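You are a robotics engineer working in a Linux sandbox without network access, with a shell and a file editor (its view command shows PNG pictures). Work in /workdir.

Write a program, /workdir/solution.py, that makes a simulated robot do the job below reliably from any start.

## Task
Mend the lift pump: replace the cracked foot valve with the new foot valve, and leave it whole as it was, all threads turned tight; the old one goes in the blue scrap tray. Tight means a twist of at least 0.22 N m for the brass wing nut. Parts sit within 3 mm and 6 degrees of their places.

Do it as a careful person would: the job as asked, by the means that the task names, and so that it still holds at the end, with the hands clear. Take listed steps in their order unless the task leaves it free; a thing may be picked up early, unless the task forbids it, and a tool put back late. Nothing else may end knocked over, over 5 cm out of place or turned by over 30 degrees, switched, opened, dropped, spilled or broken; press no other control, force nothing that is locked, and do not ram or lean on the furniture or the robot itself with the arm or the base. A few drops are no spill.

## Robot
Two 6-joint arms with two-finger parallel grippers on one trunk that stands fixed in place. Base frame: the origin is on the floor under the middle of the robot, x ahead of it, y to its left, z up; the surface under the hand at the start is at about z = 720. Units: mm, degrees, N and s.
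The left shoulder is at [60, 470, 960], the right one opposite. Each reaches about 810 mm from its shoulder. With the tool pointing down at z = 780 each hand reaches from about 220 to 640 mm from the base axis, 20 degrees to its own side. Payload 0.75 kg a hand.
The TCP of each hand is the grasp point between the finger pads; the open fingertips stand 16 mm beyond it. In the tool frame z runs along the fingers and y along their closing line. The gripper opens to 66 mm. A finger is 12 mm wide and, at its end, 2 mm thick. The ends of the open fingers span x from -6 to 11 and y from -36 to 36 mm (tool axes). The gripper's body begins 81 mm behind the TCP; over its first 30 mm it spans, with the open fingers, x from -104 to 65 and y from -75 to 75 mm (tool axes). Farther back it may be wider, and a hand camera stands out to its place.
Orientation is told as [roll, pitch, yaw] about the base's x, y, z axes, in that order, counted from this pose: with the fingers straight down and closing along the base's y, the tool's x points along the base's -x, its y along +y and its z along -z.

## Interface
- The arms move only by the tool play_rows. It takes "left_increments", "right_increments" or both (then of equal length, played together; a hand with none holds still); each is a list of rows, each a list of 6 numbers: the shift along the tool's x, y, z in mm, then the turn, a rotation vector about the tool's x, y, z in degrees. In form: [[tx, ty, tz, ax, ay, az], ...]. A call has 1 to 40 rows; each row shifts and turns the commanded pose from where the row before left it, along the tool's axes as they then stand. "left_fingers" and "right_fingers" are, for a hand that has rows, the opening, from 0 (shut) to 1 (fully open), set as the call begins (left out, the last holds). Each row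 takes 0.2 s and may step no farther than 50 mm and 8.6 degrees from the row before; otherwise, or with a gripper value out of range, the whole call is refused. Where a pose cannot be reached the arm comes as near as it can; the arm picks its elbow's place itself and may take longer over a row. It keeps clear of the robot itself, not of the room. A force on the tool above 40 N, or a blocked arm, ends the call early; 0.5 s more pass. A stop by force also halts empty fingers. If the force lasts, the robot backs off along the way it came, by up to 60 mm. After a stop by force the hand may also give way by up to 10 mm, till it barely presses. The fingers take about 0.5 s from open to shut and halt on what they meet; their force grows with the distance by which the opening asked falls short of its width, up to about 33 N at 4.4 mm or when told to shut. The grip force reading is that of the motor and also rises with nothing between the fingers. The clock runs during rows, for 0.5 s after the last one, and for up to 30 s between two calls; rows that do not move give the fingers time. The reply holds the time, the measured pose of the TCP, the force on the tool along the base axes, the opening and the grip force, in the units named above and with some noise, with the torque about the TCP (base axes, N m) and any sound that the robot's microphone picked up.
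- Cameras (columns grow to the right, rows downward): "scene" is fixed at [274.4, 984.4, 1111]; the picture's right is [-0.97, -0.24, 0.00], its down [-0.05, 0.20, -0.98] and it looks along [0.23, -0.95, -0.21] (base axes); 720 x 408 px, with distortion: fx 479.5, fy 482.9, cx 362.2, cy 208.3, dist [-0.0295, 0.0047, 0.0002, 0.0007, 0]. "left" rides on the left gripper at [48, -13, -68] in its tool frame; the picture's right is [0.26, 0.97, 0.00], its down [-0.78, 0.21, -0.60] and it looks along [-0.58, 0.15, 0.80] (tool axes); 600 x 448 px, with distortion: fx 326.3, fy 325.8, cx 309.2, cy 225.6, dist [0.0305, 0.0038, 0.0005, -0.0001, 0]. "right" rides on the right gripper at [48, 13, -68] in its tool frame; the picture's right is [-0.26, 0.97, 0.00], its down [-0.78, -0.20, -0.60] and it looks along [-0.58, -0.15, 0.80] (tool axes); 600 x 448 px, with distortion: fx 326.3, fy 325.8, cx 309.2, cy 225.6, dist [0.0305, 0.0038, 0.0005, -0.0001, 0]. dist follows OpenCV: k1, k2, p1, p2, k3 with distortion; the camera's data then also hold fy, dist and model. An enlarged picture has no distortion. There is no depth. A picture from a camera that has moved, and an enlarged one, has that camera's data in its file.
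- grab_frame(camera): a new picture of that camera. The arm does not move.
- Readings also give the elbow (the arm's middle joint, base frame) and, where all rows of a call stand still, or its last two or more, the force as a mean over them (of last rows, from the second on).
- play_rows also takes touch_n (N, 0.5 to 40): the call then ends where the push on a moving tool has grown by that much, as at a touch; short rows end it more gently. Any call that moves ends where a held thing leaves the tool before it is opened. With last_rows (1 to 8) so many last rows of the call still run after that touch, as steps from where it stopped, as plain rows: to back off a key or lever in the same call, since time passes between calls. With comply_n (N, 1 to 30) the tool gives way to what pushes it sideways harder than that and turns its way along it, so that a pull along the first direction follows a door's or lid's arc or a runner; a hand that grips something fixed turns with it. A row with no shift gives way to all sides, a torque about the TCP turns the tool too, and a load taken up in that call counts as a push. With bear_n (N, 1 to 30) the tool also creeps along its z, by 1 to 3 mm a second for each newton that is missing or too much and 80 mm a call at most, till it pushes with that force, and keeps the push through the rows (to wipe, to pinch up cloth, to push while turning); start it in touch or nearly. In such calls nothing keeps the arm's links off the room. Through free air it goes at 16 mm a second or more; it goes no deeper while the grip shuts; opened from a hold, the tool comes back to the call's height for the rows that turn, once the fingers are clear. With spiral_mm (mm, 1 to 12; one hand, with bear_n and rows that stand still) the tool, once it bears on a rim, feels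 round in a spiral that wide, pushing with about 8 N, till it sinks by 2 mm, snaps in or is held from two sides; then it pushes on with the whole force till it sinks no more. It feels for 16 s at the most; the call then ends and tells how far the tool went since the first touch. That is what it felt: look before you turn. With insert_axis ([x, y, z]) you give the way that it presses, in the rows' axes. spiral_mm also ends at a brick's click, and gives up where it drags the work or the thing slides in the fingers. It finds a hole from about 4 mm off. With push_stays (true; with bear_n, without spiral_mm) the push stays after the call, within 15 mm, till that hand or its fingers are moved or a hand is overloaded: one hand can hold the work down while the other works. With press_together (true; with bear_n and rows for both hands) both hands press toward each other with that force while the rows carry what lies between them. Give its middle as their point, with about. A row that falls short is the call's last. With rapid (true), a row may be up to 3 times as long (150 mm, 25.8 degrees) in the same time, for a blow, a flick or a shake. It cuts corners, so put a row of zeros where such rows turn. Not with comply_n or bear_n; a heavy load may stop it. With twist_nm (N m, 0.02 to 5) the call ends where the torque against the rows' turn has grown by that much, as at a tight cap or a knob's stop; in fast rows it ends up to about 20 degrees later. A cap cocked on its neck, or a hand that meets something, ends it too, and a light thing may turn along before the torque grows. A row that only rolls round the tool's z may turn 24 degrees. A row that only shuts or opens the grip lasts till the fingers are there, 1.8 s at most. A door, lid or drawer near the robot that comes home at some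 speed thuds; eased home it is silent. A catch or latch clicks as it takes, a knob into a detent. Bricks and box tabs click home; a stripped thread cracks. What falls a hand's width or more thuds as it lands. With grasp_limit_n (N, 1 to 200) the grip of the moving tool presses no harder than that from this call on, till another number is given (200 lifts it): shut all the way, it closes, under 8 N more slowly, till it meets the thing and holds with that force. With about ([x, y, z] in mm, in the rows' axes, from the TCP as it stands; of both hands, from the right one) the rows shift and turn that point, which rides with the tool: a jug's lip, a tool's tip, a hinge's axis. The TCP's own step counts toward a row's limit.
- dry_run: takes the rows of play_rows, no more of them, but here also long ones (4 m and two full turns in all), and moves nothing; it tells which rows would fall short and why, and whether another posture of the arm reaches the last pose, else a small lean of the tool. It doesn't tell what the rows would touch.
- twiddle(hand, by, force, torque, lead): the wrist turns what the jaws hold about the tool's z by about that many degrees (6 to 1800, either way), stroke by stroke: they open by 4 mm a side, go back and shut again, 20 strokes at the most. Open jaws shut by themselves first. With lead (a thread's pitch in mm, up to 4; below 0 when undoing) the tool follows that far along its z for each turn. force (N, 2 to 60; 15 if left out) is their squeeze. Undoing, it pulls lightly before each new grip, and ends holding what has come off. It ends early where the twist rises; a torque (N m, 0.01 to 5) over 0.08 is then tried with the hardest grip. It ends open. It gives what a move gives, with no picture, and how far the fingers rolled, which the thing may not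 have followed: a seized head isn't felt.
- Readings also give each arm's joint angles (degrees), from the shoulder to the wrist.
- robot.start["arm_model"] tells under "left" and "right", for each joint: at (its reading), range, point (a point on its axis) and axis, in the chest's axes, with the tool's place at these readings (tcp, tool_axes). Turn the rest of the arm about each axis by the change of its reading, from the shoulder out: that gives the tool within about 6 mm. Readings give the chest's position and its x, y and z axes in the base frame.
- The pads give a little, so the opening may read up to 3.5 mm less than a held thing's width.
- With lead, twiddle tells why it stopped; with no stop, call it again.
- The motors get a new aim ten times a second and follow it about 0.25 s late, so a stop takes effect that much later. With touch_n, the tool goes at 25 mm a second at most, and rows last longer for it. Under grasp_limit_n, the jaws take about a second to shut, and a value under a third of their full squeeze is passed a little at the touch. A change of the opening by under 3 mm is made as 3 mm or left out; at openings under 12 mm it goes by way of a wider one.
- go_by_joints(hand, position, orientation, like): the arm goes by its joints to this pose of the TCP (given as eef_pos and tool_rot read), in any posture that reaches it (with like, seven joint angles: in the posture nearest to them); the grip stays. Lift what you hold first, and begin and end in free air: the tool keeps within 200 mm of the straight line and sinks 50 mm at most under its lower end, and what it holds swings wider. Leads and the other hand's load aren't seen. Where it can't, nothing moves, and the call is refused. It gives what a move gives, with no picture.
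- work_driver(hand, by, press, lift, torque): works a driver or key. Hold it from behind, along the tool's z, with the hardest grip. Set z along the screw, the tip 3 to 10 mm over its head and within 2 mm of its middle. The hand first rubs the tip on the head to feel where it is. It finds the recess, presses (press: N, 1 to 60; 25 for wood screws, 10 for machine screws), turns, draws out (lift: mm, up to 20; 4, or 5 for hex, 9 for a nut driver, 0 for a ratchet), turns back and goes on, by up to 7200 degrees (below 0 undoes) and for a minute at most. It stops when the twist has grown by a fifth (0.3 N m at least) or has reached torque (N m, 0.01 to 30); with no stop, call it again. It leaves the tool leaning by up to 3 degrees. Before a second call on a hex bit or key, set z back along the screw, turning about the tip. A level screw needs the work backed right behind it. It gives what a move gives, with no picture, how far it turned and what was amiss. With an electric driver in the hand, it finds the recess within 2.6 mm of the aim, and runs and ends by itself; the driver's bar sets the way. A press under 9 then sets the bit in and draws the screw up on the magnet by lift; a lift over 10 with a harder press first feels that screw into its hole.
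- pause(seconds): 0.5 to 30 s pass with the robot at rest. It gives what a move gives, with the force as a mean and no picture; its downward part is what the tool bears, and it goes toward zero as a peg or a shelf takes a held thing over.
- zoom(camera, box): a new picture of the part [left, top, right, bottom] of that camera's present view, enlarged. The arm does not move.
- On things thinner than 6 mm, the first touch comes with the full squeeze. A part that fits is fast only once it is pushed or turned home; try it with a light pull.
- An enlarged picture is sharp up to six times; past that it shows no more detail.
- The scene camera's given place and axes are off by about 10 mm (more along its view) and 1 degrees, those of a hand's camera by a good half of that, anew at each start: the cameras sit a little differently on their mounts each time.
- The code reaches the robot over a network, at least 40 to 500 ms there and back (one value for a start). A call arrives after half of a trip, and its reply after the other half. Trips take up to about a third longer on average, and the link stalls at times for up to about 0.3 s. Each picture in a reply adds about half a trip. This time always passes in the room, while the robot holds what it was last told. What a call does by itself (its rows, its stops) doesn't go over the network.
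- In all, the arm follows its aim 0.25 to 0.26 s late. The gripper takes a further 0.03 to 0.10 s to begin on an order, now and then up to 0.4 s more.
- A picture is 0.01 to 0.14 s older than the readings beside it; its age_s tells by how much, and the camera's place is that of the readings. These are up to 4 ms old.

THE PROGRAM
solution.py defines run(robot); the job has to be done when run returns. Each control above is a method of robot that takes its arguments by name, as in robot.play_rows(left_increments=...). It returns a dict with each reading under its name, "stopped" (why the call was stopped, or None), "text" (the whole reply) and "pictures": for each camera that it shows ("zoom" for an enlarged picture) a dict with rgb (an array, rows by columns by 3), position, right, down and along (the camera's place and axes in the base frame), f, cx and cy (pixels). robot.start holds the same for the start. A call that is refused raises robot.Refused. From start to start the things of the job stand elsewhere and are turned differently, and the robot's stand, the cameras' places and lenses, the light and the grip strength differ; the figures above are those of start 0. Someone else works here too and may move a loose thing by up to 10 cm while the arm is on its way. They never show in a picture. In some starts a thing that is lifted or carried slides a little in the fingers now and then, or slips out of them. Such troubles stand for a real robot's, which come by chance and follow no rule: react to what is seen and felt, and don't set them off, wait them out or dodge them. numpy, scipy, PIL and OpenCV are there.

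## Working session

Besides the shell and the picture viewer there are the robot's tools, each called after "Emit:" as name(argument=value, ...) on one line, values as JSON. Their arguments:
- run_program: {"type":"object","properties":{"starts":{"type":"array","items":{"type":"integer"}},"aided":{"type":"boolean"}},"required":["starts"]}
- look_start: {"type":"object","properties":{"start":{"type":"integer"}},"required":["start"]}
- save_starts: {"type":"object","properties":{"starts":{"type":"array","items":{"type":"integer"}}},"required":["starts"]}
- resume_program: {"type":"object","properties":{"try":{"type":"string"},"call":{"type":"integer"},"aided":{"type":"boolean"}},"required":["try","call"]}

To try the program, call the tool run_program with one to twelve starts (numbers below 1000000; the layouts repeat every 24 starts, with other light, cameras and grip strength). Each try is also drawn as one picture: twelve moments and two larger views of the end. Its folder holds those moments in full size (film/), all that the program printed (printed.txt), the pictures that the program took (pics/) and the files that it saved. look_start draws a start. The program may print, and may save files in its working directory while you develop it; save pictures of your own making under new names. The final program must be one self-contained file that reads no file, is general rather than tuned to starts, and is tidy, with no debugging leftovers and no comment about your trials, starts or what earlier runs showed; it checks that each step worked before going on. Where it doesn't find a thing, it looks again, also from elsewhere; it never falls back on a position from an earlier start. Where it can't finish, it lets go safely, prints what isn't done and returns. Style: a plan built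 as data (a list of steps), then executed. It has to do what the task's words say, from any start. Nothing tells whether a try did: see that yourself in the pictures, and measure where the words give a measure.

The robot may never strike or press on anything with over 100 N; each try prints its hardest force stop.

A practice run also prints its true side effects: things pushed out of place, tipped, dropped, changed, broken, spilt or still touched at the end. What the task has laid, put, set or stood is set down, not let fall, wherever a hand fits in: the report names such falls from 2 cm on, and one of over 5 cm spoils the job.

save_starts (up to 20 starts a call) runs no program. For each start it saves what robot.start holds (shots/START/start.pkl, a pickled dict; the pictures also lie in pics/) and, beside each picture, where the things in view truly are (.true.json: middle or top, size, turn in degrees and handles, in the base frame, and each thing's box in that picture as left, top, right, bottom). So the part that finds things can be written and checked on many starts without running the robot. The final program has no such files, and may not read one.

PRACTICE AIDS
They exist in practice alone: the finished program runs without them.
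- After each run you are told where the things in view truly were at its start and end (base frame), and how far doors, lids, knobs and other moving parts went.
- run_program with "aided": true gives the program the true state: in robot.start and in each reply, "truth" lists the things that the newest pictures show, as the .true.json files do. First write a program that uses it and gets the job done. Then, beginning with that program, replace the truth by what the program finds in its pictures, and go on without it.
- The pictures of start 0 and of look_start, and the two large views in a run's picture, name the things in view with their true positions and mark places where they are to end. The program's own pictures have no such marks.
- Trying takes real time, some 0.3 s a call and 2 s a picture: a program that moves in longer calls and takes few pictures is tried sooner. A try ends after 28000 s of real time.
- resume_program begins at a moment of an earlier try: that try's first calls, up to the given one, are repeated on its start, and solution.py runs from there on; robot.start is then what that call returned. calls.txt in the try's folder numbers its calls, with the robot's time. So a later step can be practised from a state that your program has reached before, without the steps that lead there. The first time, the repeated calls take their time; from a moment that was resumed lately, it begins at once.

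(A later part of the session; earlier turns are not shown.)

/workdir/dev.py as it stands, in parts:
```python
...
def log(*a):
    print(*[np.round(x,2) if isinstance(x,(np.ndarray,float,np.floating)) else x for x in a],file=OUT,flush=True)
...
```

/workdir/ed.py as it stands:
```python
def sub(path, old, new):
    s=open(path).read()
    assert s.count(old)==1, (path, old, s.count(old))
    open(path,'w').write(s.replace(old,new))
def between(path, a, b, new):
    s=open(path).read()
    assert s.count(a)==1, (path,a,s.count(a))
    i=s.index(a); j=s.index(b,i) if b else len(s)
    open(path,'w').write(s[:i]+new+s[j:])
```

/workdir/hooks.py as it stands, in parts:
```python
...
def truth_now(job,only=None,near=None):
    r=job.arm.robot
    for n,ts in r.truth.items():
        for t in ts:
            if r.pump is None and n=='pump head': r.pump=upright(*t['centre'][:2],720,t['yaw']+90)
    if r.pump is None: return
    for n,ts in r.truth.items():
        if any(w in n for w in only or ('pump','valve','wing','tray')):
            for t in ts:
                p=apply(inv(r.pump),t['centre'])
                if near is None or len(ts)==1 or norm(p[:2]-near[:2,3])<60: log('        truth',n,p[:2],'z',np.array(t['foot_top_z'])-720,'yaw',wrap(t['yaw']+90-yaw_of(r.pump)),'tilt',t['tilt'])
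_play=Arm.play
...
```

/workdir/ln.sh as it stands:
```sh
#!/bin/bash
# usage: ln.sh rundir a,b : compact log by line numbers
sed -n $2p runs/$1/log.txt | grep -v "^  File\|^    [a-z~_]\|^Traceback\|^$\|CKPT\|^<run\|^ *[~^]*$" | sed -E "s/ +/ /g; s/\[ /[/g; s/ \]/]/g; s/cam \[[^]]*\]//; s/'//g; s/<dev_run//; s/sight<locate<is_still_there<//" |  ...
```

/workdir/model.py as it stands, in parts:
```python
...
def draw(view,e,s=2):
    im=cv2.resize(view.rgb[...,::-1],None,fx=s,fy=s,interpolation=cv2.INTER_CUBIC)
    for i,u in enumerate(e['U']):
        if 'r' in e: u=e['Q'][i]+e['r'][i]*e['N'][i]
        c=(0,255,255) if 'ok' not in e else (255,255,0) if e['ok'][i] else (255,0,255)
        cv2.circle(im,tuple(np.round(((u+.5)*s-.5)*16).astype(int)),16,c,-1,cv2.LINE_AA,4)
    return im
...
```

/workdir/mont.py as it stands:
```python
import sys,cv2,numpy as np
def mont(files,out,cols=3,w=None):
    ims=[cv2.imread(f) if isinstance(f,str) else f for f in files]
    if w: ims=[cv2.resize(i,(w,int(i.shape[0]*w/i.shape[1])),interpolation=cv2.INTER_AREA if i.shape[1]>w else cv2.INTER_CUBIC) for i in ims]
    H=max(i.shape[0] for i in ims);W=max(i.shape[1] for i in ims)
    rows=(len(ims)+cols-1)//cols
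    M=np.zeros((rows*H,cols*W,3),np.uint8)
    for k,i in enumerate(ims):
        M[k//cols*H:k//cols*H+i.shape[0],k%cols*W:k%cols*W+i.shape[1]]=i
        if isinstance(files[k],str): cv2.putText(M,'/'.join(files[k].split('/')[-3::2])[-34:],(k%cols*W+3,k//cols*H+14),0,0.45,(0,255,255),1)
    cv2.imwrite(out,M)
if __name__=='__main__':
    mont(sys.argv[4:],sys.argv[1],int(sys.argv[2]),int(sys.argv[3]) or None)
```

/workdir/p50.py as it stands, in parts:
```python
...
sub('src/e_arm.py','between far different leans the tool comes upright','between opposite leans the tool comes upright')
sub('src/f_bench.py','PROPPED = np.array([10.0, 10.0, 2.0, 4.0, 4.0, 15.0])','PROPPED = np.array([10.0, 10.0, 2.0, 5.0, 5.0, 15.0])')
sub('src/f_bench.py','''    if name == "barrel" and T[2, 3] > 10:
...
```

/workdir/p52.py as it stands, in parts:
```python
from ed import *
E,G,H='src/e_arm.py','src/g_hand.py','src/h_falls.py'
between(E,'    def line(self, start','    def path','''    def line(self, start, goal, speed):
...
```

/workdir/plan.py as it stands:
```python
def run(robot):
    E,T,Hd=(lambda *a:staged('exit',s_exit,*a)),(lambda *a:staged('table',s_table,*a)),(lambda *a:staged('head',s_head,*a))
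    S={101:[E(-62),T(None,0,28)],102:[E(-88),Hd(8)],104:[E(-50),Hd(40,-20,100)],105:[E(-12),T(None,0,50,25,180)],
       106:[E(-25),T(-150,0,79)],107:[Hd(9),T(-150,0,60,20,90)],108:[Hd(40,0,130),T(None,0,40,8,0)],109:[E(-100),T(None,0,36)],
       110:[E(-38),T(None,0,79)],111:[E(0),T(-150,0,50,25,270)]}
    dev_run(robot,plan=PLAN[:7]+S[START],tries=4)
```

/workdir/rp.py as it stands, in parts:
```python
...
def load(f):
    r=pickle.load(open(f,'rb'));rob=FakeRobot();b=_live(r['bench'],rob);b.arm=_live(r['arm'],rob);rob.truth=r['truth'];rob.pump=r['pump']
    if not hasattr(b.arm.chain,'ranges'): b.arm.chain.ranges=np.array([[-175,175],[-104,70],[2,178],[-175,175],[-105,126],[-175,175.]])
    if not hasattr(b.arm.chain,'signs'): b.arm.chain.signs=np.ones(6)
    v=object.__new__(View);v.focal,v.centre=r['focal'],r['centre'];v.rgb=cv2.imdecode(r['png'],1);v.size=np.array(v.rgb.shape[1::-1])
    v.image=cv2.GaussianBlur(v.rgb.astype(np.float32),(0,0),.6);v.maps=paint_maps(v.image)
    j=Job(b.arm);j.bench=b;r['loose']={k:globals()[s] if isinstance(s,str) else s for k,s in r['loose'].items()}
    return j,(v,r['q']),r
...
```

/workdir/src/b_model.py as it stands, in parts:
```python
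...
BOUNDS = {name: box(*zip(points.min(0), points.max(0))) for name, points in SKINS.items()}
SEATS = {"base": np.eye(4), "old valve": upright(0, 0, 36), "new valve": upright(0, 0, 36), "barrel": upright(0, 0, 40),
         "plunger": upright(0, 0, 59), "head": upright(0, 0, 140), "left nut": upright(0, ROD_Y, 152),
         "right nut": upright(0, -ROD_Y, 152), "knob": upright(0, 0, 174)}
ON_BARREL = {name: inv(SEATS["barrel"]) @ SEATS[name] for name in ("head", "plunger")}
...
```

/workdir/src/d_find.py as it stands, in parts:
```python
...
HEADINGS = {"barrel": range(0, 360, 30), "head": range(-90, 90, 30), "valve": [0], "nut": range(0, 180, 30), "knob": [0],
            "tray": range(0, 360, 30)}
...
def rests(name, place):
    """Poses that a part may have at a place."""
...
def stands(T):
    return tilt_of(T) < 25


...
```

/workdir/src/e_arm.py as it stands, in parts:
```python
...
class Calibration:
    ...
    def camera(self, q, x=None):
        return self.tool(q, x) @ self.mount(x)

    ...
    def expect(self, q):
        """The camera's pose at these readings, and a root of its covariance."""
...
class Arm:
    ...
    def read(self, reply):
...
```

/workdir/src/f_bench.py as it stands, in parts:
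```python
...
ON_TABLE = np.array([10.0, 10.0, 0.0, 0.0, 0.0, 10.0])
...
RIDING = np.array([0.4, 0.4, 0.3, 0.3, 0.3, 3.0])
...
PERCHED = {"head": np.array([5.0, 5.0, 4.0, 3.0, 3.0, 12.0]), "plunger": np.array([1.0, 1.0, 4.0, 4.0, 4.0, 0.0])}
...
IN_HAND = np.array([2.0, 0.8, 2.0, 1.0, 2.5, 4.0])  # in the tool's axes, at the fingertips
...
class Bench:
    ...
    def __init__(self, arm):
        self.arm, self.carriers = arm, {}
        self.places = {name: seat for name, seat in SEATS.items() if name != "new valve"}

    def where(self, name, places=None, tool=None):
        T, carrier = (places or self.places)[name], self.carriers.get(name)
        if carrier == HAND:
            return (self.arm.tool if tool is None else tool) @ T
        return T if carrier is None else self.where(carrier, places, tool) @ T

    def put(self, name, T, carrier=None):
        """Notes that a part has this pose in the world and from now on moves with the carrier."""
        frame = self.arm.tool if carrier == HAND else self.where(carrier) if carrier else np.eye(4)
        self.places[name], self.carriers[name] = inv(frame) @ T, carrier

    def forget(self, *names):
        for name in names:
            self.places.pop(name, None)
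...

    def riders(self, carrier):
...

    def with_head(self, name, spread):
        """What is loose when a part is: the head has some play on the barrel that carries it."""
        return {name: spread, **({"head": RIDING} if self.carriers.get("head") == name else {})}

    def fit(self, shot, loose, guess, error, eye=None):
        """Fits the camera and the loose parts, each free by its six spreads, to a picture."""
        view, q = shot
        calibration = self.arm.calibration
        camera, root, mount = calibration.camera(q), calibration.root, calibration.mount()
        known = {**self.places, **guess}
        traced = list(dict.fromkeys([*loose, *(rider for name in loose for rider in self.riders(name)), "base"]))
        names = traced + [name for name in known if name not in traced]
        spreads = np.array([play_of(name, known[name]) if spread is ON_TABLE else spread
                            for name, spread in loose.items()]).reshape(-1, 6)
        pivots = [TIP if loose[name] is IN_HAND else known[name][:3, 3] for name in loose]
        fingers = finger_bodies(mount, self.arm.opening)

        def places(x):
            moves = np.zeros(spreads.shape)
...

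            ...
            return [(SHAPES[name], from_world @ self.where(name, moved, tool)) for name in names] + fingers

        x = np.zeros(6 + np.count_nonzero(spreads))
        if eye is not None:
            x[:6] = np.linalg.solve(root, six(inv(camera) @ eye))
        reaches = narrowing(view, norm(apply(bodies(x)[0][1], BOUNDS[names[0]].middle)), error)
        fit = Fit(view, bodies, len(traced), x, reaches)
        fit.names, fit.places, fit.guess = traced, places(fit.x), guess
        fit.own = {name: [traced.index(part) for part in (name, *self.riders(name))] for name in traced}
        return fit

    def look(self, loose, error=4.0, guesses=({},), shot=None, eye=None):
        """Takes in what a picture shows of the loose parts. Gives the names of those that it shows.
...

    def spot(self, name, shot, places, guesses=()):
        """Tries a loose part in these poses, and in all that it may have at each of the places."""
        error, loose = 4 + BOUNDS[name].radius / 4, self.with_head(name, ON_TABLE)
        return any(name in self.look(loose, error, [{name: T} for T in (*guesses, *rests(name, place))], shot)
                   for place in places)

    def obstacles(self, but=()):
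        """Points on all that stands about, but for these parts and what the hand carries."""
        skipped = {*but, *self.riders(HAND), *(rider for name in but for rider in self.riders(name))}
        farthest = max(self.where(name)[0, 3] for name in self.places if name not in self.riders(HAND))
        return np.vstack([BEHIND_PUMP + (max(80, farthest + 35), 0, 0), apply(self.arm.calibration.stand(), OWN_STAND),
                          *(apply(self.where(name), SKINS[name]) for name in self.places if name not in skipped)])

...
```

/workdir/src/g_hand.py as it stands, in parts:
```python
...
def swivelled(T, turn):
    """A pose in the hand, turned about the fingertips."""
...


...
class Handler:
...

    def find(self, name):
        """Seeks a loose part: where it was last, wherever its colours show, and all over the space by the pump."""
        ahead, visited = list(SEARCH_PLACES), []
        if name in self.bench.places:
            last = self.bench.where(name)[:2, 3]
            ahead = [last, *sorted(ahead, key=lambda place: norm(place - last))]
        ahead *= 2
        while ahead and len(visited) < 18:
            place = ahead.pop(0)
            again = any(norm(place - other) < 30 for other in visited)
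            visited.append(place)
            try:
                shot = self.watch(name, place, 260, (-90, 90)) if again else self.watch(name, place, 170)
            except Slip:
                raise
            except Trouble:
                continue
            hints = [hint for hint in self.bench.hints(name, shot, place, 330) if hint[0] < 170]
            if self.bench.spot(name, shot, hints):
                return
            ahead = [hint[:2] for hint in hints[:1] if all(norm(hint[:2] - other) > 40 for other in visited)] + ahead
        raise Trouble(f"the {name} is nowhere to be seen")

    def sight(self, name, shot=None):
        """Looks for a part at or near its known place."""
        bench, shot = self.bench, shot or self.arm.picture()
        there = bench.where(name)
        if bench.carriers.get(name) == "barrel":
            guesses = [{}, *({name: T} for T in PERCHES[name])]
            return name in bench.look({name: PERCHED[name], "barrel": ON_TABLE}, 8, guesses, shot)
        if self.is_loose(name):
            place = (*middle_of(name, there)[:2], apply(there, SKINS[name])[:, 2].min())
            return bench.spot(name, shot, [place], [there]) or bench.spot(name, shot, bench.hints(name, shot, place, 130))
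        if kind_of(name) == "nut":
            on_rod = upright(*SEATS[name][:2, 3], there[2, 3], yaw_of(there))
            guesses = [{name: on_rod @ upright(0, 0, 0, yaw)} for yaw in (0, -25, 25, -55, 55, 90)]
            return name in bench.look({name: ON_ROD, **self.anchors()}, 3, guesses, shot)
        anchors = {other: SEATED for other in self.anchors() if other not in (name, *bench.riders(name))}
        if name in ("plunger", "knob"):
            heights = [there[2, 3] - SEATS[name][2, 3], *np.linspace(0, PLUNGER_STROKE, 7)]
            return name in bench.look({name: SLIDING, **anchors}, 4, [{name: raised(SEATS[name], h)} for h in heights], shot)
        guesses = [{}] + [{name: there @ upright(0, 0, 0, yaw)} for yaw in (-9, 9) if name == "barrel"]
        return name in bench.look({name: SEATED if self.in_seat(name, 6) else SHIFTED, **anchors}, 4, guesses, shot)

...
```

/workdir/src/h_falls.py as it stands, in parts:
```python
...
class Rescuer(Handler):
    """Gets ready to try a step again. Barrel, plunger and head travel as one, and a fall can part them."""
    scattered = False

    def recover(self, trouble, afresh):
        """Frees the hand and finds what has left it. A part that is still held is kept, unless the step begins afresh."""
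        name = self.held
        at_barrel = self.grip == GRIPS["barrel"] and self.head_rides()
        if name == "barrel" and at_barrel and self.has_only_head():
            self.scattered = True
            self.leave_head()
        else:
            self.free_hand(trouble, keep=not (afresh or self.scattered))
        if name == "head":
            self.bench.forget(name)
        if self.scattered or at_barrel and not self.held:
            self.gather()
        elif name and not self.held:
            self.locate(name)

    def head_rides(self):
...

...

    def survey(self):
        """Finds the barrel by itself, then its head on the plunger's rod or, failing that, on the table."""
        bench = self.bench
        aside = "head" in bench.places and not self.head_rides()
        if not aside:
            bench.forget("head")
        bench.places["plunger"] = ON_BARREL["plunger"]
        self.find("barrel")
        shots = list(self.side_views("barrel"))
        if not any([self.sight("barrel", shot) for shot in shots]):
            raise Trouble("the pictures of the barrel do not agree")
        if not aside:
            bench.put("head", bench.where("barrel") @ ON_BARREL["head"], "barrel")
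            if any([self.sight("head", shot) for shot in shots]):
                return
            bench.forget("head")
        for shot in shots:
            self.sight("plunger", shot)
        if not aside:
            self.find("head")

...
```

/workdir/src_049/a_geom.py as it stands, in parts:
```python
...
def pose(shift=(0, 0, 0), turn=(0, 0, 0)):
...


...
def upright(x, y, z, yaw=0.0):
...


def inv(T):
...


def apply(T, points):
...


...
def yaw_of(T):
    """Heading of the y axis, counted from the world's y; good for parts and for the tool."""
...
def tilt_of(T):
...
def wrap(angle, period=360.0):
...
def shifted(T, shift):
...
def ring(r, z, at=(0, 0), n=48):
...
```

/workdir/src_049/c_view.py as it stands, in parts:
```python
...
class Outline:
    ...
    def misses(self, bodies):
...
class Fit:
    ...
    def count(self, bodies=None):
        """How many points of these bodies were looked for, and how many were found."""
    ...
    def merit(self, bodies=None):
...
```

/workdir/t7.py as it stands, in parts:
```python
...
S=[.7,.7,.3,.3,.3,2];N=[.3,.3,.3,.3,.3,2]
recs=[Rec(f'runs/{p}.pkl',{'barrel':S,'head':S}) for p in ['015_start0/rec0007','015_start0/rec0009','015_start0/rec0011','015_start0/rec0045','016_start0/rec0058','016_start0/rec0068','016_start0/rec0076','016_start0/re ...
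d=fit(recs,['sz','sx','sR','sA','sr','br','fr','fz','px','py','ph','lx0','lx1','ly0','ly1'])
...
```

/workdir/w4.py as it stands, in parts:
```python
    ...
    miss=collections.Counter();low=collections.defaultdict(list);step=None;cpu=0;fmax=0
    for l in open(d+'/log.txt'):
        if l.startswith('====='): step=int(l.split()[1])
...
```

View /workdir/v/a.png

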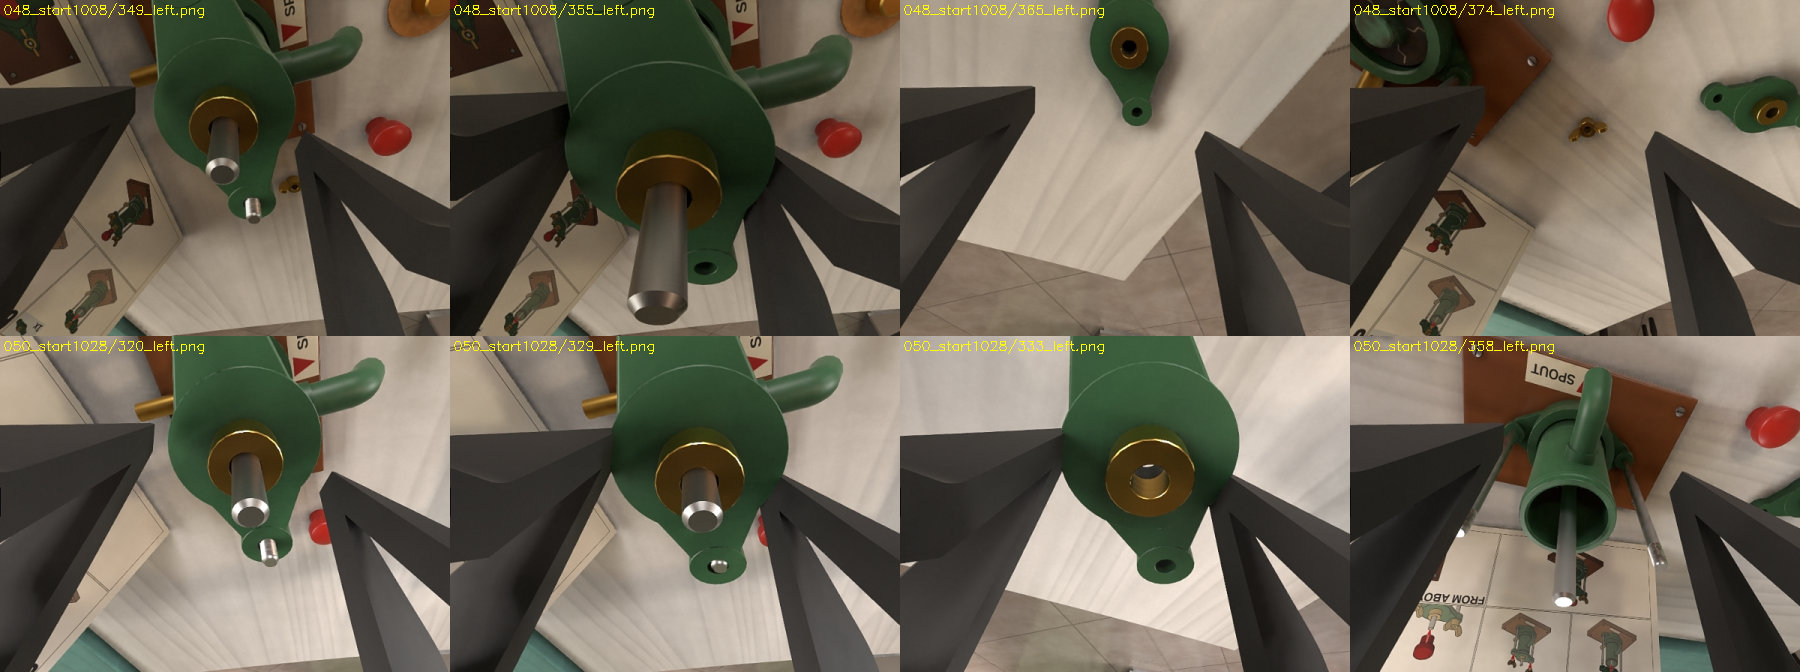

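```bash
cd /workdir && cp -r src src_051 && cat > e3.py <<'EOF'
from ed import *
f='src/f_bench.py'
sub(f,'''        self.arm, self.carriers = arm, {}
        self.places = {name: seat for name, seat in SEATS.items() if name != "new valve"}
''','''        self.arm, self.carriers = arm, {}
        self.places = {name: seat for name, seat in SEATS.items() if name != "new valve"}
        self.scattered = False  # whether a fall may have shifted the barrel's riders
''')
sub(f,'''        return {name: spread, **({"head": RIDING} if self.carriers.get("head") == name else {})}
''','''        return {name: spread, **({"head": RIDING} if "head" in self.traced_with(name)[1:] else {})}
''')
sub(f,'''    def with_head(self''','''    def traced_with(self, name):
        return [name] if self.scattered else [name, *self.riders(name)]

    def with_head(self''')
sub(f,'''[*loose, *(rider for name in loose for rider in self.riders(name)), "base"]''','''[*loose, *(part for name in loose for part in self.traced_with(name)), "base"]''')
sub(f,'''for part in (name, *self.riders(name))] for name in traced}''','''for part in self.traced_with(name)] for name in traced}''')
between(f,'    def spot(self','    def obstacles','')
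f='src/g_hand.py'
sub(f,'''    def find(self, name):''','''    def spot(self, name, shot, places, poses=()):
        """Tries a loose part in these poses, and in all that it may have at each of the places."""
        guesses = [{name: T} for T in (*poses, *(T for place in places for T in rests(name, place)))]
        loose = self.bench.with_head(name, ON_TABLE)
        return bool(guesses) and name in self.bench.look(loose, 4 + BOUNDS[name].radius / 4, guesses, shot)

    def find(self, name):''')
sub(f,'if self.bench.spot(name, shot, hints):','if self.spot(name, shot, hints):')
sub(f,'return bench.spot(name, shot, [place], [there]) or bench.spot(name,','return self.spot(name, shot, [place], [there]) or self.spot(name,')
f='src/h_falls.py'
s=open(f).read().replace('    scattered = False\n\n    def recover','\n    def recover').replace('self.scattered','self.bench.scattered');open(f,'w').write(s)
sub(f,'''    def survey(self):''','''    def sees_head_on(self, shot, poses):
        """Tries the barrel in these poses with its head on, then shifts and turns each of the two by itself."""
        bench, loose = self.bench, {"head": PERCHED["head"], "barrel": ON_TABLE}
        pairs = [(bench.where("barrel"), bench.where("head"))] if self.head_rides() else []
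        pairs += [(T, T @ ON_BARREL["head"]) for T in poses if stands(T)]
        if not pairs:
            return False
        before = dict(bench.places), dict(bench.carriers)
        bench.forget("head")
        self.arm.calibration.expect(shot[1])

        def best(tried, error):
            fits = [bench.fit(shot, loose, {"barrel": B, "head": H}, error) for B, H in tried]
            fit = max(fits, key=lambda f: f.merit([0, 1]) + 3 * (f is fits[0]))
            TRACE.append(fit)
            return fit.places["barrel"], fit.places["head"]

        barrel, head = best(pairs, 20)
        barrel, head = best([(barrel, head @ pose(turn=turn)) for turn in ((0, 0, 0), *ring(9, 0, n=6))], 8)
        barrel, head = best([(shifted(barrel, way), head) for way in ((0, 0, 0), *ring(12, 0, n=6))], 8)
        barrel, head = best([(barrel @ upright(0, 0, 0, yaw), head) for yaw in HEADINGS["barrel"]], 10)
        if set(loose) <= set(bench.look(loose, 4, [{"barrel": barrel, "head": head}], shot)):
            bench.put("head", bench.where("head"), "barrel")
            return True
        bench.places, bench.carriers = before
        return False

    def survey(self):''')
EOF
python e3.py && echo 'def run(robot): dev_run(robot)' > plan.py && ./mk.sh && cat > q1.py <<'EOF'
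from rp import *
import time
TRACE=[]
def tru(r,n):
    for t in r['truth'].get(n,[]):
        p=apply(inv(r['pump']),t['centre']);return np.r_[p[:2],t['foot_top_z'][0]-720,wrap(t['yaw']+90-yaw_of(r['pump'])),t['tilt']]
def shots_of(d,pat='spot<'):
    L=open(d+'/log.txt').read().split('\n');i=[k for k,l in enumerate(L) if l.startswith('===== 7 ')][0]
    calls=sorted({int(l[1:l.index(']')]) for l in L[i:] if 'LOOK' in l and pat in l and "{'barrel'" in l})
    seen=set()
    for c in calls:
        for f in sorted(glob.glob(f'{d}/look{c:04d}_*.pkl')):
            q=tuple(pickle.load(open(f,'rb'))['q'].round(2))
            if q not in seen: seen.add(q);yield f
if __name__=='__main__':
  for s in sys.argv[2:]:
    for k,f in enumerate(shots_of(f'runs/051_start{s}')):
        if k%int(sys.argv[1]): continue
        job,shot,r=load(f);b=job.bench;b.scattered=True
        if 'head' in b.places and not job.head_rides(): continue
        b.forget('head');TRACE.clear()
        tb,th=tru(r,'pump barrel'),tru(r,'pump head')
        cam=b.arm.calibration.camera(shot[1]);mid=cam[:2,3]-cam[:2,2]*cam[2,3]/cam[2,2]
        hints=[h for h in b.hints('barrel',shot,mid,330) if h[0]<170]
        t=time.process_time()
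        ok=job.sees_head_on(shot,[T for h in hints for T in rests('barrel',h)[:6]])
        msg=f"{f[5:]:34} {'HEAD' if ok else '----'} {len(hints)}h {time.process_time()-t:.0f}s "
        if TRACE:
            F=TRACE[-1];B,H=F.places['barrel'],F.places['head'];msg+=f"{F.count([0])} {F.count([1])} B {np.r_[B[:3,3],yaw_of(B),tilt_of(B)].round()} H {np.r_[apply(H,(0,0,12))[:2],H[2,3],yaw_of(H),tilt_of(H)].round()}"
            cv2.imwrite(f"v/q_{s}_{k:02d}.jpg",draw(F))
        print(' '.join((msg+f' | true B {None if tb is None else tb.round()} H {None if th is None else th.round()}').replace('.','').split()),k,flush=True)
EOF
(python q1.py 2 101 102 106 > v/o1.txt 2>&1 &) ; timeout 500 python q1.py 3 107 110 111 > v/o2.txt 2>&1; cat v/o1.txt v/o2.txt | sed 's/051_start//; s/pkl//'
```

```text
Traceback (most recent call last):
  File "/workdir/q1.py", line 26, in <module>
    ok=job.sees_head_on(shot,[T for h in hints for T in rests('barrel',h)[:6]])
  File "<string>", line 1658, in sees_head_on
  File "<string>", line 1655, in best
NameError: name 'TRACE' is not defined. Did you mean: 'TRAY'?
```

```bash
cd /workdir && sed -i 's/^TRACE=\[\]/import rp;TRACE=rp.TRACE=[]/' q1.py && (python q1.py 2 101 102 106 > v/o1.txt 2>&1 &) ; timeout 500 python q1.py 3 107 110 111 > v/o2.txt 2>&1; cat v/o1.txt v/o2.txt | sed 's/051_start//; s/pkl//'
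```

```text
101/look0376_50 ---- 2h 9s (89, 24) (60, 23) B [-164 -46 0 -88 0] H [-153 -55 96 112 14] | true B [-144 -31 -7 178 88] H [-216 -22 -19 -21 90] 0
101/look0380_52 ---- 1h 6s (75, 25) (62, 22) B [-159 -45 0 94 0] H [-157 -36 94 26 13] | true B [-144 -31 -7 178 88] H [-216 -22 -19 -21 90] 2
101/look0385_56 ---- 1h 22s (94, 2) (43, 7) B [-162 -45 0 -39 0] H [-194 -51 86 27 13] | true B [-144 -31 -7 178 88] H [-216 -22 -19 -21 90] 4
101/look0408_61 ---- 2h 4s (95, 22) (95, 73) B [-161 304 0 -7 0] H [-153 265 97 151 9] | true B [-184 306 0 -8 0] H [-175 284 88 122 11] 6
101/look0422_64 HEAD 1h 3s (86, 73) (72, 53) B [-162 303 0 -7 0] H [-175 284 100 122 10] | true B [-184 306 0 -8 0] H [-175 284 88 122 11] 8
101/look0426_66 HEAD 2h 4s (64, 54) (39, 35) B [-162 303 0 -8 0] H [-175 285 101 122 11] | true B [-184 306 0 -8 0] H [-175 284 88 122 11] 10
101/look0444_69 HEAD 3h 4s (119, 113) (59, 58) B [-162 304 0 -8 0] H [-176 286 102 122 10] | true B [-184 306 0 -8 0] H [-175 284 88 122 11] 12
101/look0459_78 HEAD 1h 3s (81, 40) (67, 65) B [-150 308 0 25 0] H [-150 287 100 -0 9] | true B [-170 297 0 26 0] H [-151 286 90 -180 9] 14
101/look0463_83 HEAD 1h 3s (94, 83) (89, 71) B [-150 308 0 25 0] H [-152 288 101 0 9] | true B [-170 297 0 26 0] H [-151 286 90 -180 9] 16
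101/look0482_89 ---- 2h 4s (111, 25) (49, 12) B [-104 277 0 -123 0] H [-86 243 94 94 4] | true B [-100 238 -19 150 90] H [-29 219 -19 146 90] 18
101/look0484_93 ---- 2h 14s (231, 48) (28, 21) B [ -89 238 0 -159 0] H [-79 245 95 -6 10] | true B [-100 238 -19 150 90] H [-29 219 -19 146 90] 20
102/look0302_50 ---- 3h 5s (53, 18) (66, 27) B [-231 19 0 162 0] H [-217 23 99 47 9] | true B [-191 6 -19 -15 90] H [-257 28 -7 -4 90] 0
102/look0306_53 ---- 3h 8s (76, 6) (43, 13) B [-142 22 0 -157 0] H [-150 30 97 59 10] | true B [-191 6 -19 -15 90] H [-257 28 -7 -4 90] 2
102/look0312_58 ---- 3h 7s (115, 26) (64, 24) B [-232 3 0 163 0] H [-227 -1 98 148 3] | true B [-191 6 -19 -15 90] H [-257 28 -7 -4 90] 4
102/look0314_62 ---- 1h 13s (223, 24) (41, 18) B [-183 50 0 50 0] H [-228 36 97 19 17] | true B [-191 6 -19 -15 90] H [-257 28 -7 -4 90] 6
102/look0333_66 ---- 1h 2s (74, 12) (77, 60) B [-146 314 0 177 0] H [-123 265 95 145 12] | true B [-122 311 0 177 0] H [-128 299 90 99 10] 8
102/look0337_68 ---- 1h 3s (79, 23) (62, 21) B [-107 287 0 -21 0] H [-129 277 101 74 8] | true B [-122 311 0 177 0] H [-128 299 90 99 10] 10
102/look0341_70 HEAD 1h 3s (96, 66) (65, 47) B [-146 314 0 177 0] H [-127 300 100 99 9] | true B [-122 311 0 177 0] H [-128 299 90 99 10] 12
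102/look0353_73 ---- 1h 3s (76, 67) (29, 5) B [-124 299 0 32 0] H [-128 300 100 99 10] | true B [-122 311 0 177 0] H [-128 299 90 99 10] 14
102/look0373_75 HEAD 1h 2s (84, 71) (47, 47) B [-146 314 0 -156 0] H [-127 302 99 98 7] | true B [-122 311 0 177 0] H [-128 299 90 99 10] 16
102/look0385_82 HEAD 1h 2s (73, 73) (50, 49) B [-145 315 0 179 0] H [-145 312 100 177 0] | true B [-122 312 0 179 0] H [-145 310 100 178 0] 18
102/look0389_85 HEAD 1h 3s (99, 92) (56, 48) B [-146 314 0 179 0] H [-145 312 100 177 0] | true B [-122 312 0 179 0] H [-145 310 100 178 0] 20
106/look0316_50 ---- 2h 11s (86, 28) (48, 10) B [-139 -52 0 180 0] H [-134 -56 89 108 12] | true B [-145 -31 -19 19 90] H [-206 -90 -8 -156 90] 0
106/look0320_52 ---- 1h 4s (77, 15) (55, 21) B [-159 -63 0 -154 0] H [-159 -57 92 -10 12] | true B [-145 -31 -19 19 90] H [-206 -90 -8 -156 90] 2
106/look0324_56 ---- 1h 14s (143, 17) (57, 28) B [-129 -43 0 -122 0] H [-129 -30 84 158 12] | true B [-145 -31 -19 19 90] H [-206 -90 -8 -156 90] 4
106/look0328_58 ---- 1h 16s (85, 18) (93, 27) B [-135 -46 0 180 0] H [-141 -45 80 106 11] | true B [-145 -31 -19 19 90] H [-206 -90 -8 -156 90] 6
106/look0332_60 ---- 1h 15s (143, 24) (43, 23) B [-134 -45 0 -154 0] H [-126 -41 87 97 6] | true B [-145 -31 -19 19 90] H [-206 -90 -8 -156 90] 8
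106/look0342_63 ---- 2h 6s (92, 13) (50, 22) B [-163 -35 0 162 0] H [-153 -50 97 35 10] | true B [-145 -31 -19 19 90] H [-206 -90 -8 -156 90] 10
107/look0294_51 ---- 1h 3s (64, 21) (28, 11) B [70 59 0 21 0] H [75 54 95 39 11] | true B [-23 0 40 0 0] H [ 0 0 140 -1 0] 0
107/look0312_54 ---- 0h 0s | true B [-23 0 40 0 0] H [ 0 0 140 -1 0] 3
107/look0320_62 ---- 2h 4s (64, 11) (26, 11) B [ 61 -42 0 -15 0] H [ 65 -48 99 13 11] | true B [-23 0 40 0 0] H [ 0 0 140 -1 0] 6
107/look0334_68 ---- 1h 2s (30, 6) (29, 18) B [138 8 0 92 0] H [146 -7 104 152 10] | true B [-23 0 40 0 0] H [ 0 0 140 -1 0] 9
107/look0348_75 ---- 1h 11s (16, 7) (43, 25) B [19 20 46 90 5] H [ 19 39 147 33 0] | true B [-23 0 40 0 0] H [ 0 0 140 -1 0] 12
107/look0358_79 ---- 1h 2s (22, 1) (23, 20) B [126 8 0 108 0] H [142 -4 98 120 0] | true B [-23 0 40 0 0] H [ 0 0 140 -1 0] 15
107/look0368_84 ---- 2h 4s (53, 9) (46, 21) B [ 68 123 0 113 0] H [ 68 119 97 119 7] | true B [-23 0 40 0 0] H [ 0 0 140 -1 0] 18
110/look0347_50 ---- 3h 8s (110, 22) (72, 27) B [-195 -21 0 15 0] H [-193 -33 98 1 1] | true B [-160 -40 -10 -40 90] H [-223 7 -19 -47 90] 0
110/look0353_56 ---- 1h 17s (154, 31) (103, 14) B [-198 -41 0 135 0] H [-202 -28 92 123 23] | true B [-160 -40 -10 -40 90] H [-223 7 -19 -47 90] 3
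110/look0359_60 ---- 2h 9s (140, 43) (43, 21) B [-193 -44 0 161 0] H [-195 -45 94 23 3] | true B [-160 -40 -10 -40 90] H [-223 7 -19 -47 90] 6
110/look0385_67 ---- 2h 4s (124, 10) (59, 21) B [-142 314 0 171 0] H [-131 302 98 141 11] | true B [-124 318 -19 19 90] H [-198 288 -19 10 90] 9
110/look0392_72 ---- 1h 15s (173, 26) (76, 30) B [-152 304 0 68 0] H [-156 298 95 89 9] | true B [-124 318 -19 19 90] H [-198 288 -19 10 90] 12
110/look0398_75 ---- 2h 13s (186, 9) (16, 9) B [-89 289 0 1 0] H [-86 285 92 64 2] | true B [-124 318 -19 19 90] H [-198 288 -19 10 90] 15
110/look0408_78 ---- 2h 5s (119, 19) (52, 15) B [-139 292 0 162 0] H [-136 286 100 97 10] | true B [-124 318 -19 19 90] H [-198 288 -19 10 90] 18
110/look0415_83 ---- 1h 15s (184, 29) (82, 23) B [-161 283 0 -126 0] H [-172 292 103 97 10] | true B [-124 318 -19 19 90] H [-198 288 -19 10 90] 21
110/look0439_90 HEAD 2h 3s (65, 52) (52, 48) B [-115 299 0 -79 0] H [-120 324 98 -24 10] | true B [-105 319 0 -115 0] H [-120 320 89 -24 11] 24
110/look0459_100 HEAD 2h 4s (107, 106) (63, 53) B [-113 297 0 -117 0] H [-114 299 100 116 0] | true B [-101 316 0 -117 0] H [-113 298 100 -64 0] 27
110/look0473_105 HEAD 2h 3s (91, 87) (47, 39) B [-112 297 0 -117 0] H [-114 299 99 116 1] | true B [-101 316 0 -117 0] H [-113 298 100 -64 0] 30
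110/look0493_110 HEAD 2h 3s (100, 95) (36, 36) B [-112 300 0 -118 0] H [-114 301 101 117 1] | true B [-101 316 0 -117 0] H [-113 298 100 -64 0] 33
111/look0410_50 ---- 1h 3s (32, 4) (42, 15) B [ 64 56 0 168 0] H [87 58 98 99 10] | true B [-24 -1 40 1 0] H [ -1 0 140 0 0] 0
111/look0418_55 ---- 3h 11s (52, 15) (56, 22) B [ 8 25 46 106 3] H [ 14 28 146 136 11] | true B [-24 -1 40 1 0] H [ -1 0 140 0 0] 3
111/look0426_65 ---- 1h 10s (90, 27) (60, 24) B [ -3 1 47 -88 9] H [ 36 -16 147 128 2] | true B [-24 -1 40 1 0] H [ -1 0 140 0 0] 6
111/look0436_68 ---- 0h 0s | true B [-24 -1 40 1 0] H [ -1 0 140 0 0] 9
111/look0496_98 ---- 0h 0s | true B [-24 0 40 1 0] H [ 0 0 140 0 0] 15
111/look0504_102 ---- 1h 12s (126, 48) (43, 11) B [30 21 46 21 4] H [ 38 16 138 46 7] | true B [-24 0 40 1 0] H [ 0 0 140 0 0] 18
111/look0516_105 ---- 0h 0s | true B [-24 0 40 1 0] H [ 0 0 140 0 0] 21
111/look0526_108 ---- 2h 4s (61, 16) (38, 20) B [ 27 -14 46 107 7] H [ 44 -18 146 96 1] | true B [-24 0 40 1 0] H [ 0 0 140 0 0] 24
111/look0532_113 ---- 0h 0s | true B [-24 0 40 1 0] H [ 0 0 140 0 0] 27
111/look0557_123 HEAD 1h 14s (267, 204) (85, 70) B [-164 255 0 40 0] H [-164 256 100 40 0] | true B [-182 239 0 41 0] H [-164 255 100 40 0] 30
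111/look0575_127 HEAD 2h 10s (36, 29) (67, 43) B [-139 -5 0 34 0] H [-143 -14 100 47 9] | true B [-158 -15 0 37 0] H [-144 -13 98 49 3] 33
111/look0585_132 HEAD 1h 5s (46, 30) (73, 57) B [-140 -2 0 36 0] H [-140 -17 95 50 4] | true B [-158 -15 0 37 0] H [-144 -13 98 49 3] 36
111/look0593_135 HEAD 1h 5s (99, 97) (47, 38) B [-140 -2 0 37 0] H [-144 -13 101 49 3] | true B [-158 -15 0 37 0] H [-144 -13 98 49 3] 39
111/look0603_140 HEAD 1h 5s (98, 93) (53, 45) B [-140 -2 0 37 0] H [-145 -13 102 49 3] | true B [-158 -15 0 37 0] H [-144 -13 98 49 3] 42
```

```bash
cd /workdir && cat > q2.py <<'EOF'
from q1 import *
out=[]
for s in (101,102,106,110):
    d=f'runs/051_start{s}'
    for f in shots_of(d,'check_hold<'):
        job,shot,r=load(f);b=job.bench
        if job.head_rides(): continue
        b.scattered=True;name='barrel';b.arm.calibration.expect(shot[1])
        fits=[b.fit(shot,{name:IN_HAND},{name:swivelled(b.places[name],(0,a,0))},8) for a in (0,-12,12,-24,24,-36,36)]
        F=max(fits,key=lambda f:f.merit([0]));o=F.outline;own=o.who==0
        T=b.where(name,F.places)
        print(f[9:],[f.count([0]) for f in fits],'matched',o.matched[own].sum(),'tilt',round(tilt_of(T)),'true',tru(r,'pump barrel')[4],'miss',np.percentile(o.misses(F.bodies)[own&o.matched],[10,30,50,70,90]))
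        cv2.imwrite(f'v/n{len(out)}.jpg',draw(F));out.append(f'v/n{len(out)}.jpg')
import os;os.system('python mont.py v/a.png 3 600 '+' '.join(out[:9]))
EOF
python q2.py
```

```text
start101/look0391_57.pkl [(363, 191), (369, 188), (351, 175), (285, 100), (389, 124), (166, 32), (433, 122)] matched 197 tilt 66 true 68.0 miss [-1.18 -0.58 -0.09  0.37  1.28]
start101/look0394_58.pkl [(359, 115), (293, 109), (350, 110), (244, 84), (367, 106), (171, 37), (500, 100)] matched 109 tilt 9 true 3.0 miss [-1.27 -0.46 -0.08  0.35  1.02]
start101/look0493_95.pkl [(396, 231), (352, 167), (389, 216), (316, 157), (393, 203), (222, 60), (538, 203)] matched 232 tilt 68 true 70.0 miss [-0.64 -0.13  0.    0.2   0.68]
start101/look0496_96.pkl [(372, 140), (377, 153), (363, 100), (283, 91), (383, 95), (238, 21), (412, 117)] matched 153 tilt 10 true 1.0 miss [-1.35 -0.71 -0.13  0.41  1.09]
start102/look0321_64.pkl [(245, 102), (242, 104), (278, 133), (220, 65), (292, 118), (188, 30), (347, 160)] matched 172 tilt 88 true 47.0 miss [-0.59 -0.11  0.01  0.14  0.92]
start106/look0352_69.pkl [(374, 261), (326, 200), (411, 262), (308, 146), (463, 130), (221, 42), (471, 172)] matched 266 tilt 66 true 67.0 miss [-0.66 -0.13  0.05  0.29  0.98]
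start106/look0355_70.pkl [(375, 128), (310, 95), (407, 142), (224, 49), (438, 125), (221, 46), (532, 203)] matched 211 tilt 41 true 1.0 miss [-0.95 -0.42  0.    0.47  1.15]
start110/look0373_64.pkl [(199, 138), (190, 42), (188, 130), (180, 43), (188, 29), (178, 47), (179, 39)] matched 143 tilt 63 true 64.0 miss [-0.72 -0.2  -0.02  0.07  0.39]
start110/look0378_66.pkl [(170, 121), (205, 46), (169, 122), (174, 37), (169, 122), (170, 38), (156, 39)] matched 131 tilt 77 true 77.0 miss [-0.37 -0.15 -0.05  0.07  0.42]
start110/look0423_85.pkl [(238, 176), (234, 200), (386, 111), (229, 194), (474, 86), (211, 132), (561, 257)] matched 207 tilt 53 true 54.0 miss [-0.76 -0.21  0.01  0.12  0.67]
start110/look0427_87.pkl [(239, 150), (211, 87), (237, 143), (202, 80), (303, 78), (220, 32), (360, 70)] matched 152 tilt 2 true 2.0 miss [-0.67 -0.2   0.03  0.39  0.99]
```

View /workdir/v/a.png

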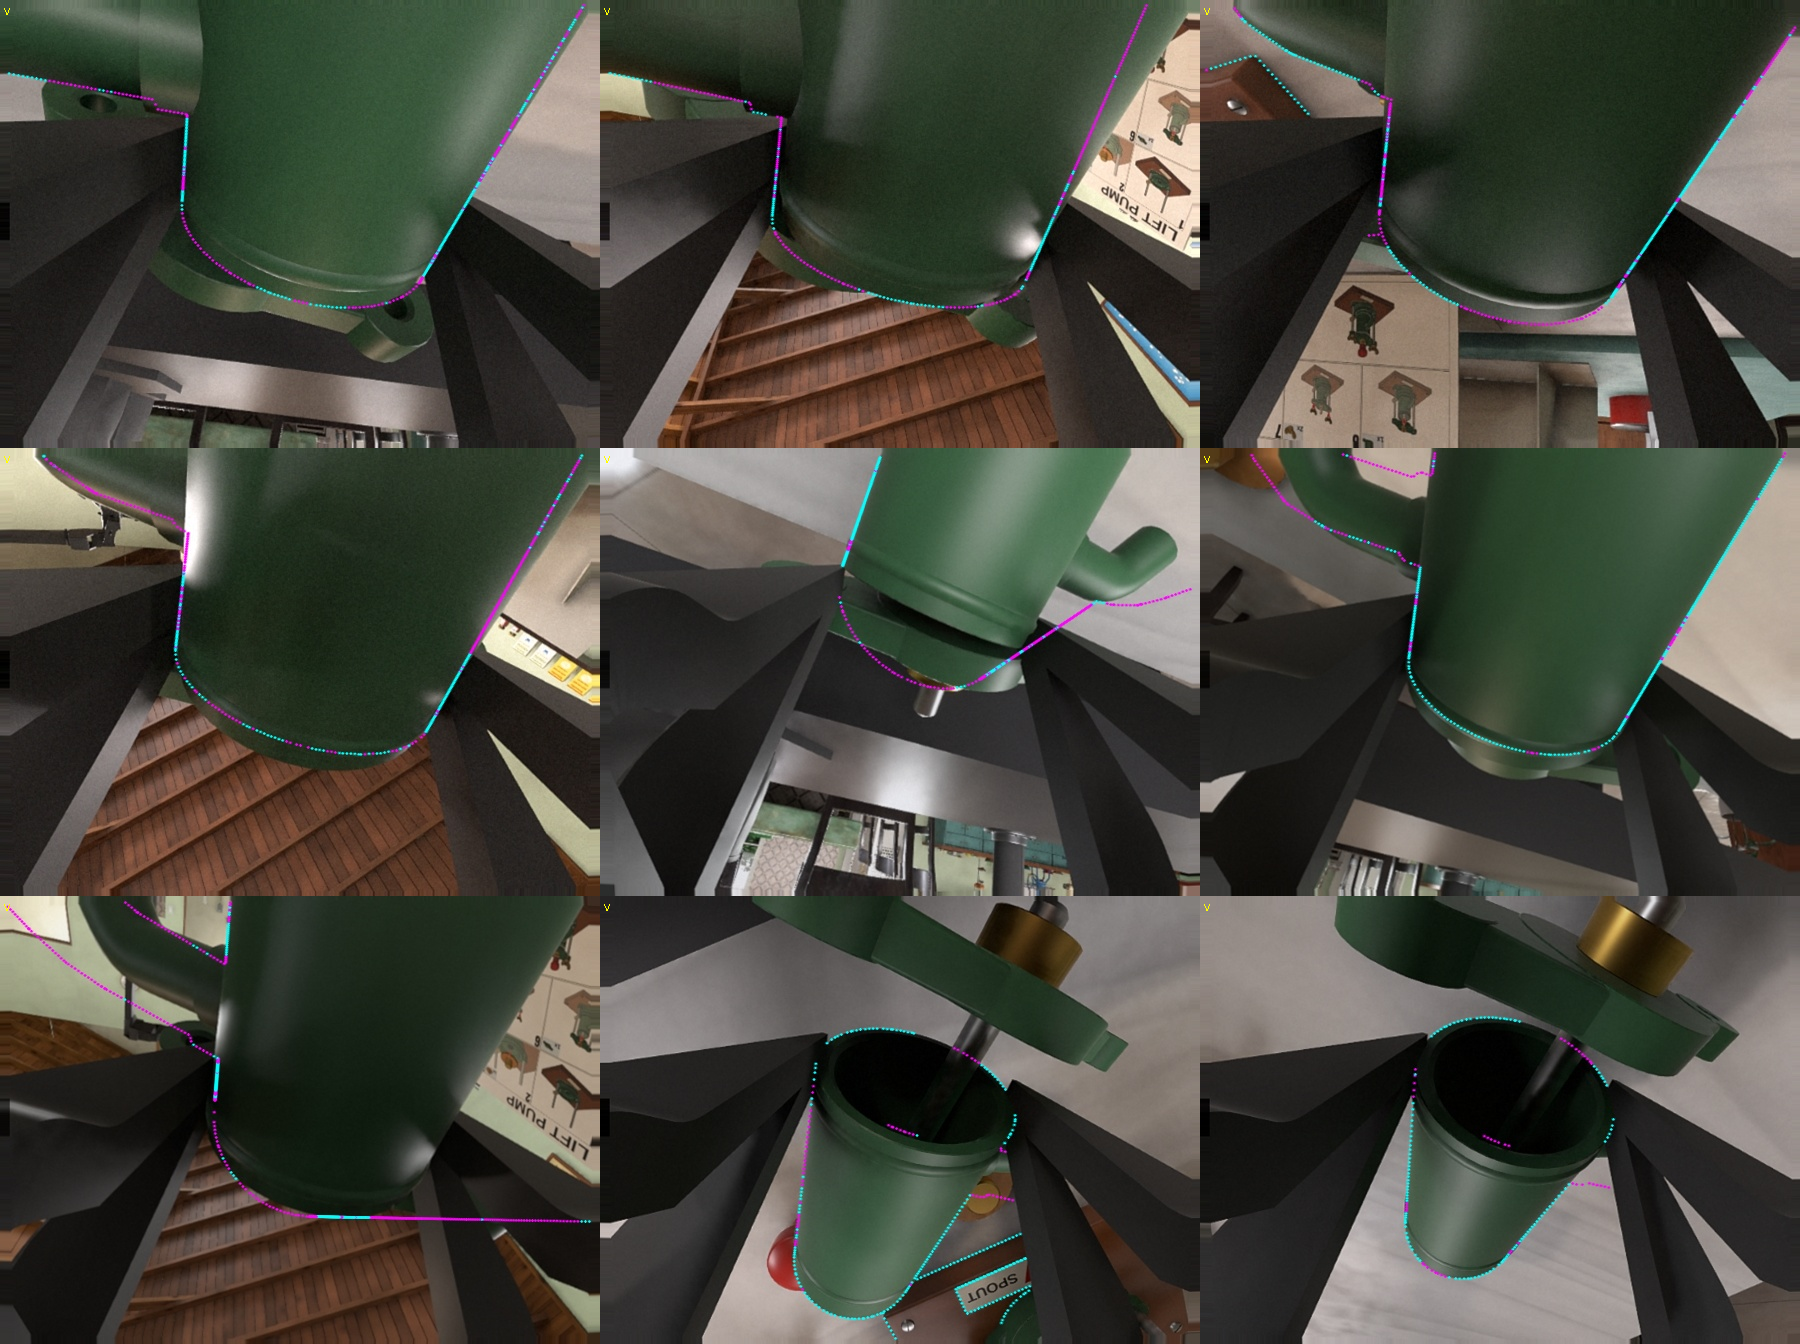

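```bash
cd /workdir && n=$(grep -n "^\[389\]" runs/051_start110/log.txt | tail -1 | cut -d: -f1); m=$(grep -n "^\[402\]" runs/051_start110/log.txt | head -1 | cut -d: -f1); W=175 ./ln.sh 051_start110 $n,$m | grep -v "truth pump"; echo; n=$(grep -n "^\[320\]" runs/051_start106/log.txt | tail -1 | cut -d: -f1); m=$(grep -n "^\[332\]" runs/051_start106/log.txt | head -1 | cut -d: -f1); W=175 ./ln.sh 051_start106 $n,$m | grep -v "truth pump"
```

```text
[389] LOOK sight<survey<gather<recover [head, barrel, base]  {head: (87, 69), barrel: (96, 52), plunger: (22, 5), base: (211, 191)} 3.5s
 head [-183.68 287.55 17.25 8.42] tilt 92 [-56.5 -9.32]
[391] t=730 move<travel<close_in tips [-156.97 283.96 107.18] yaw -178 q6 159 lean 0.4  F [1 1 3] Tz -0.01 w 65.6
[392] LOOK spot<sight<locate<is_still_there [barrel]  {barrel: (110, 90), head: (0, 0), plunger: (0, 0), base: (0, 0)} 4.6s
 barrel [-165.6 281.51 25.05 -113.19] tilt 88 [53.88 19.45]
[393] t=743 move<travel<close_in tips [-77.1 312.09 110.71] yaw 20 q6 -2 lean 0.5  F [-7 -2 0] Tz 0.11 w 65.6
[394] LOOK spot<sight<locate<is_still_there [barrel]  {barrel: (131, 126), head: (0, 0), plunger: (0, 0), base: (0, 0)} 4.5s
 barrel [-69.92 315.22 25.68 24.41] tilt 91 [-54.08 -18.9]
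[395] t=755 move<travel<close_in tips [-158.31 285.85 105.92] yaw -177 q6 160 lean 0.1  F [1 0 4] Tz -0.08 w 65.6
[396] LOOK spot<sight<locate<is_still_there [barrel]  {barrel: (109, 91), head: (0, 0), plunger: (0, 0), base: (0, 0)} 4.7s
 barrel [-165.46 281.23 24.18 150.37] tilt 88 [53.89 19.31]
[397] t=767 move<travel<close_in tips [-77.65 311.39 111.5] yaw 20 q6 -3 lean 0.4  F [-6 -2 1] Tz 0.06 w 65.6
[398] LOOK spot<sight<locate<is_still_there [barrel]  {barrel: (131, 125), head: (0, 0), plunger: (0, 0), base: (0, 0)} 4.8s
 barrel [-69.75 315.29 25.53 23.48] tilt 91 [-54.09 -18.89]
[399] t=779 move<travel<close_in tips [-158.04 285.39 107.31] yaw -177 q6 160 lean 0.3  F [2 0 3] Tz -0.16 w 65.6
[400] LOOK spot<sight<locate<is_still_there [barrel]  {barrel: (107, 89), head: (0, 0), plunger: (0, 0), base: (0, 0)} 4.0s
 barrel [-166.49 281.01 24.09 -149.09] tilt 90 [54.18 18.65]
[401] t=791 move<travel<close_in tips [-77.93 310.41 107.55] yaw 19 q6 -3 lean 0.3  F [-6 -3 1] Tz 0.09 w 65.6
[402] LOOK spot<sight<locate<is_still_there [barrel]  {barrel: (138, 131), head: (0, 0), plunger: (0, 0), base: (0, 0)} 4.8s

[320] LOOK sight<survey<gather<recover [barrel, base]  {head: (54, 19), barrel: (112, 91), plunger: (18, 0), base: (236, 224)} 3.5s
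[321] t=563 move<travel<close_in tips [-173.28 -72. 95.99] yaw -158 q6 -121 lean 0.6  F [1 -1 4] Tz 0.07 w 65.7
[322] LOOK spot<sight<locate<is_still_there [barrel]  {barrel: (124, 89), head: (0, 0), plunger: (0, 0), base: (0, 0)} 6.0s
 barrel [-185.48 -70.66 19.96 -58.51] tilt 82 [53.28 19.6]
[323] t=577 move<travel<close_in tips [-98.54 -36.67 113.4] yaw 20 q6 46 lean 0.5  F [-8 3 1] Tz -0.07 w 65.7
[324] LOOK spot<sight<locate<is_still_there [barrel, base]  {barrel: (136, 128), head: (0, 0), plunger: (0, 0), base: (559, 480)} 6.3s
 barrel [-90.81 -35.06 23.6 17.36] tilt 90 [-54.12 -18.83]
[325] t=592 move<travel<close_in tips [-177.98 -63.75 106.56] yaw -161 q6 -124 lean 0.4  F [2 0 4] Tz 0.05 w 65.7
[326] LOOK spot<sight<locate<is_still_there [barrel]  {barrel: (118, 93), head: (0, 0), plunger: (0, 0), base: (0, 0)} 5.1s
 barrel [-185.3 -70.51 22.95 -87.5] tilt 85 [53.54 19.7]
[327] t=605 move<travel<close_in tips [-97.85 -37.61 113.7] yaw 20 q6 46 lean 0.3  F [-6 4 0] Tz -0.05 w 65.7
[328] LOOK spot<sight<locate<is_still_there [barrel, base]  {barrel: (136, 130), head: (0, 0), plunger: (0, 0), base: (560, 491)} 6.6s
 barrel [-90.85 -34.98 23.9 18.98] tilt 90 [-54.07 -18.96]
[329] t=620 move<travel<close_in tips [-178.68 -64.96 106.84] yaw -161 q6 -124 lean 0.5  F [1 -1 4] Tz 0.17 w 65.7
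[330] LOOK spot<sight<locate<is_still_there [barrel]  {barrel: (114, 83), head: (0, 0), plunger: (0, 0), base: (0, 0)} 5.2s
 barrel [-184.94 -70.16 23.27 -88.54] tilt 85 [53.6 19.62]
[331] t=634 move<travel<close_in tips [-97.28 -37.93 113.62] yaw 20 q6 45 lean 0.3  F [-9 4 0] Tz -0.16 w 65.7
[332] LOOK spot<sight<locate<is_still_there [barrel, base]  {barrel: (131, 124), head: (0, 0), plunger: (0, 0), base: (558, 498)} 6.7s
```

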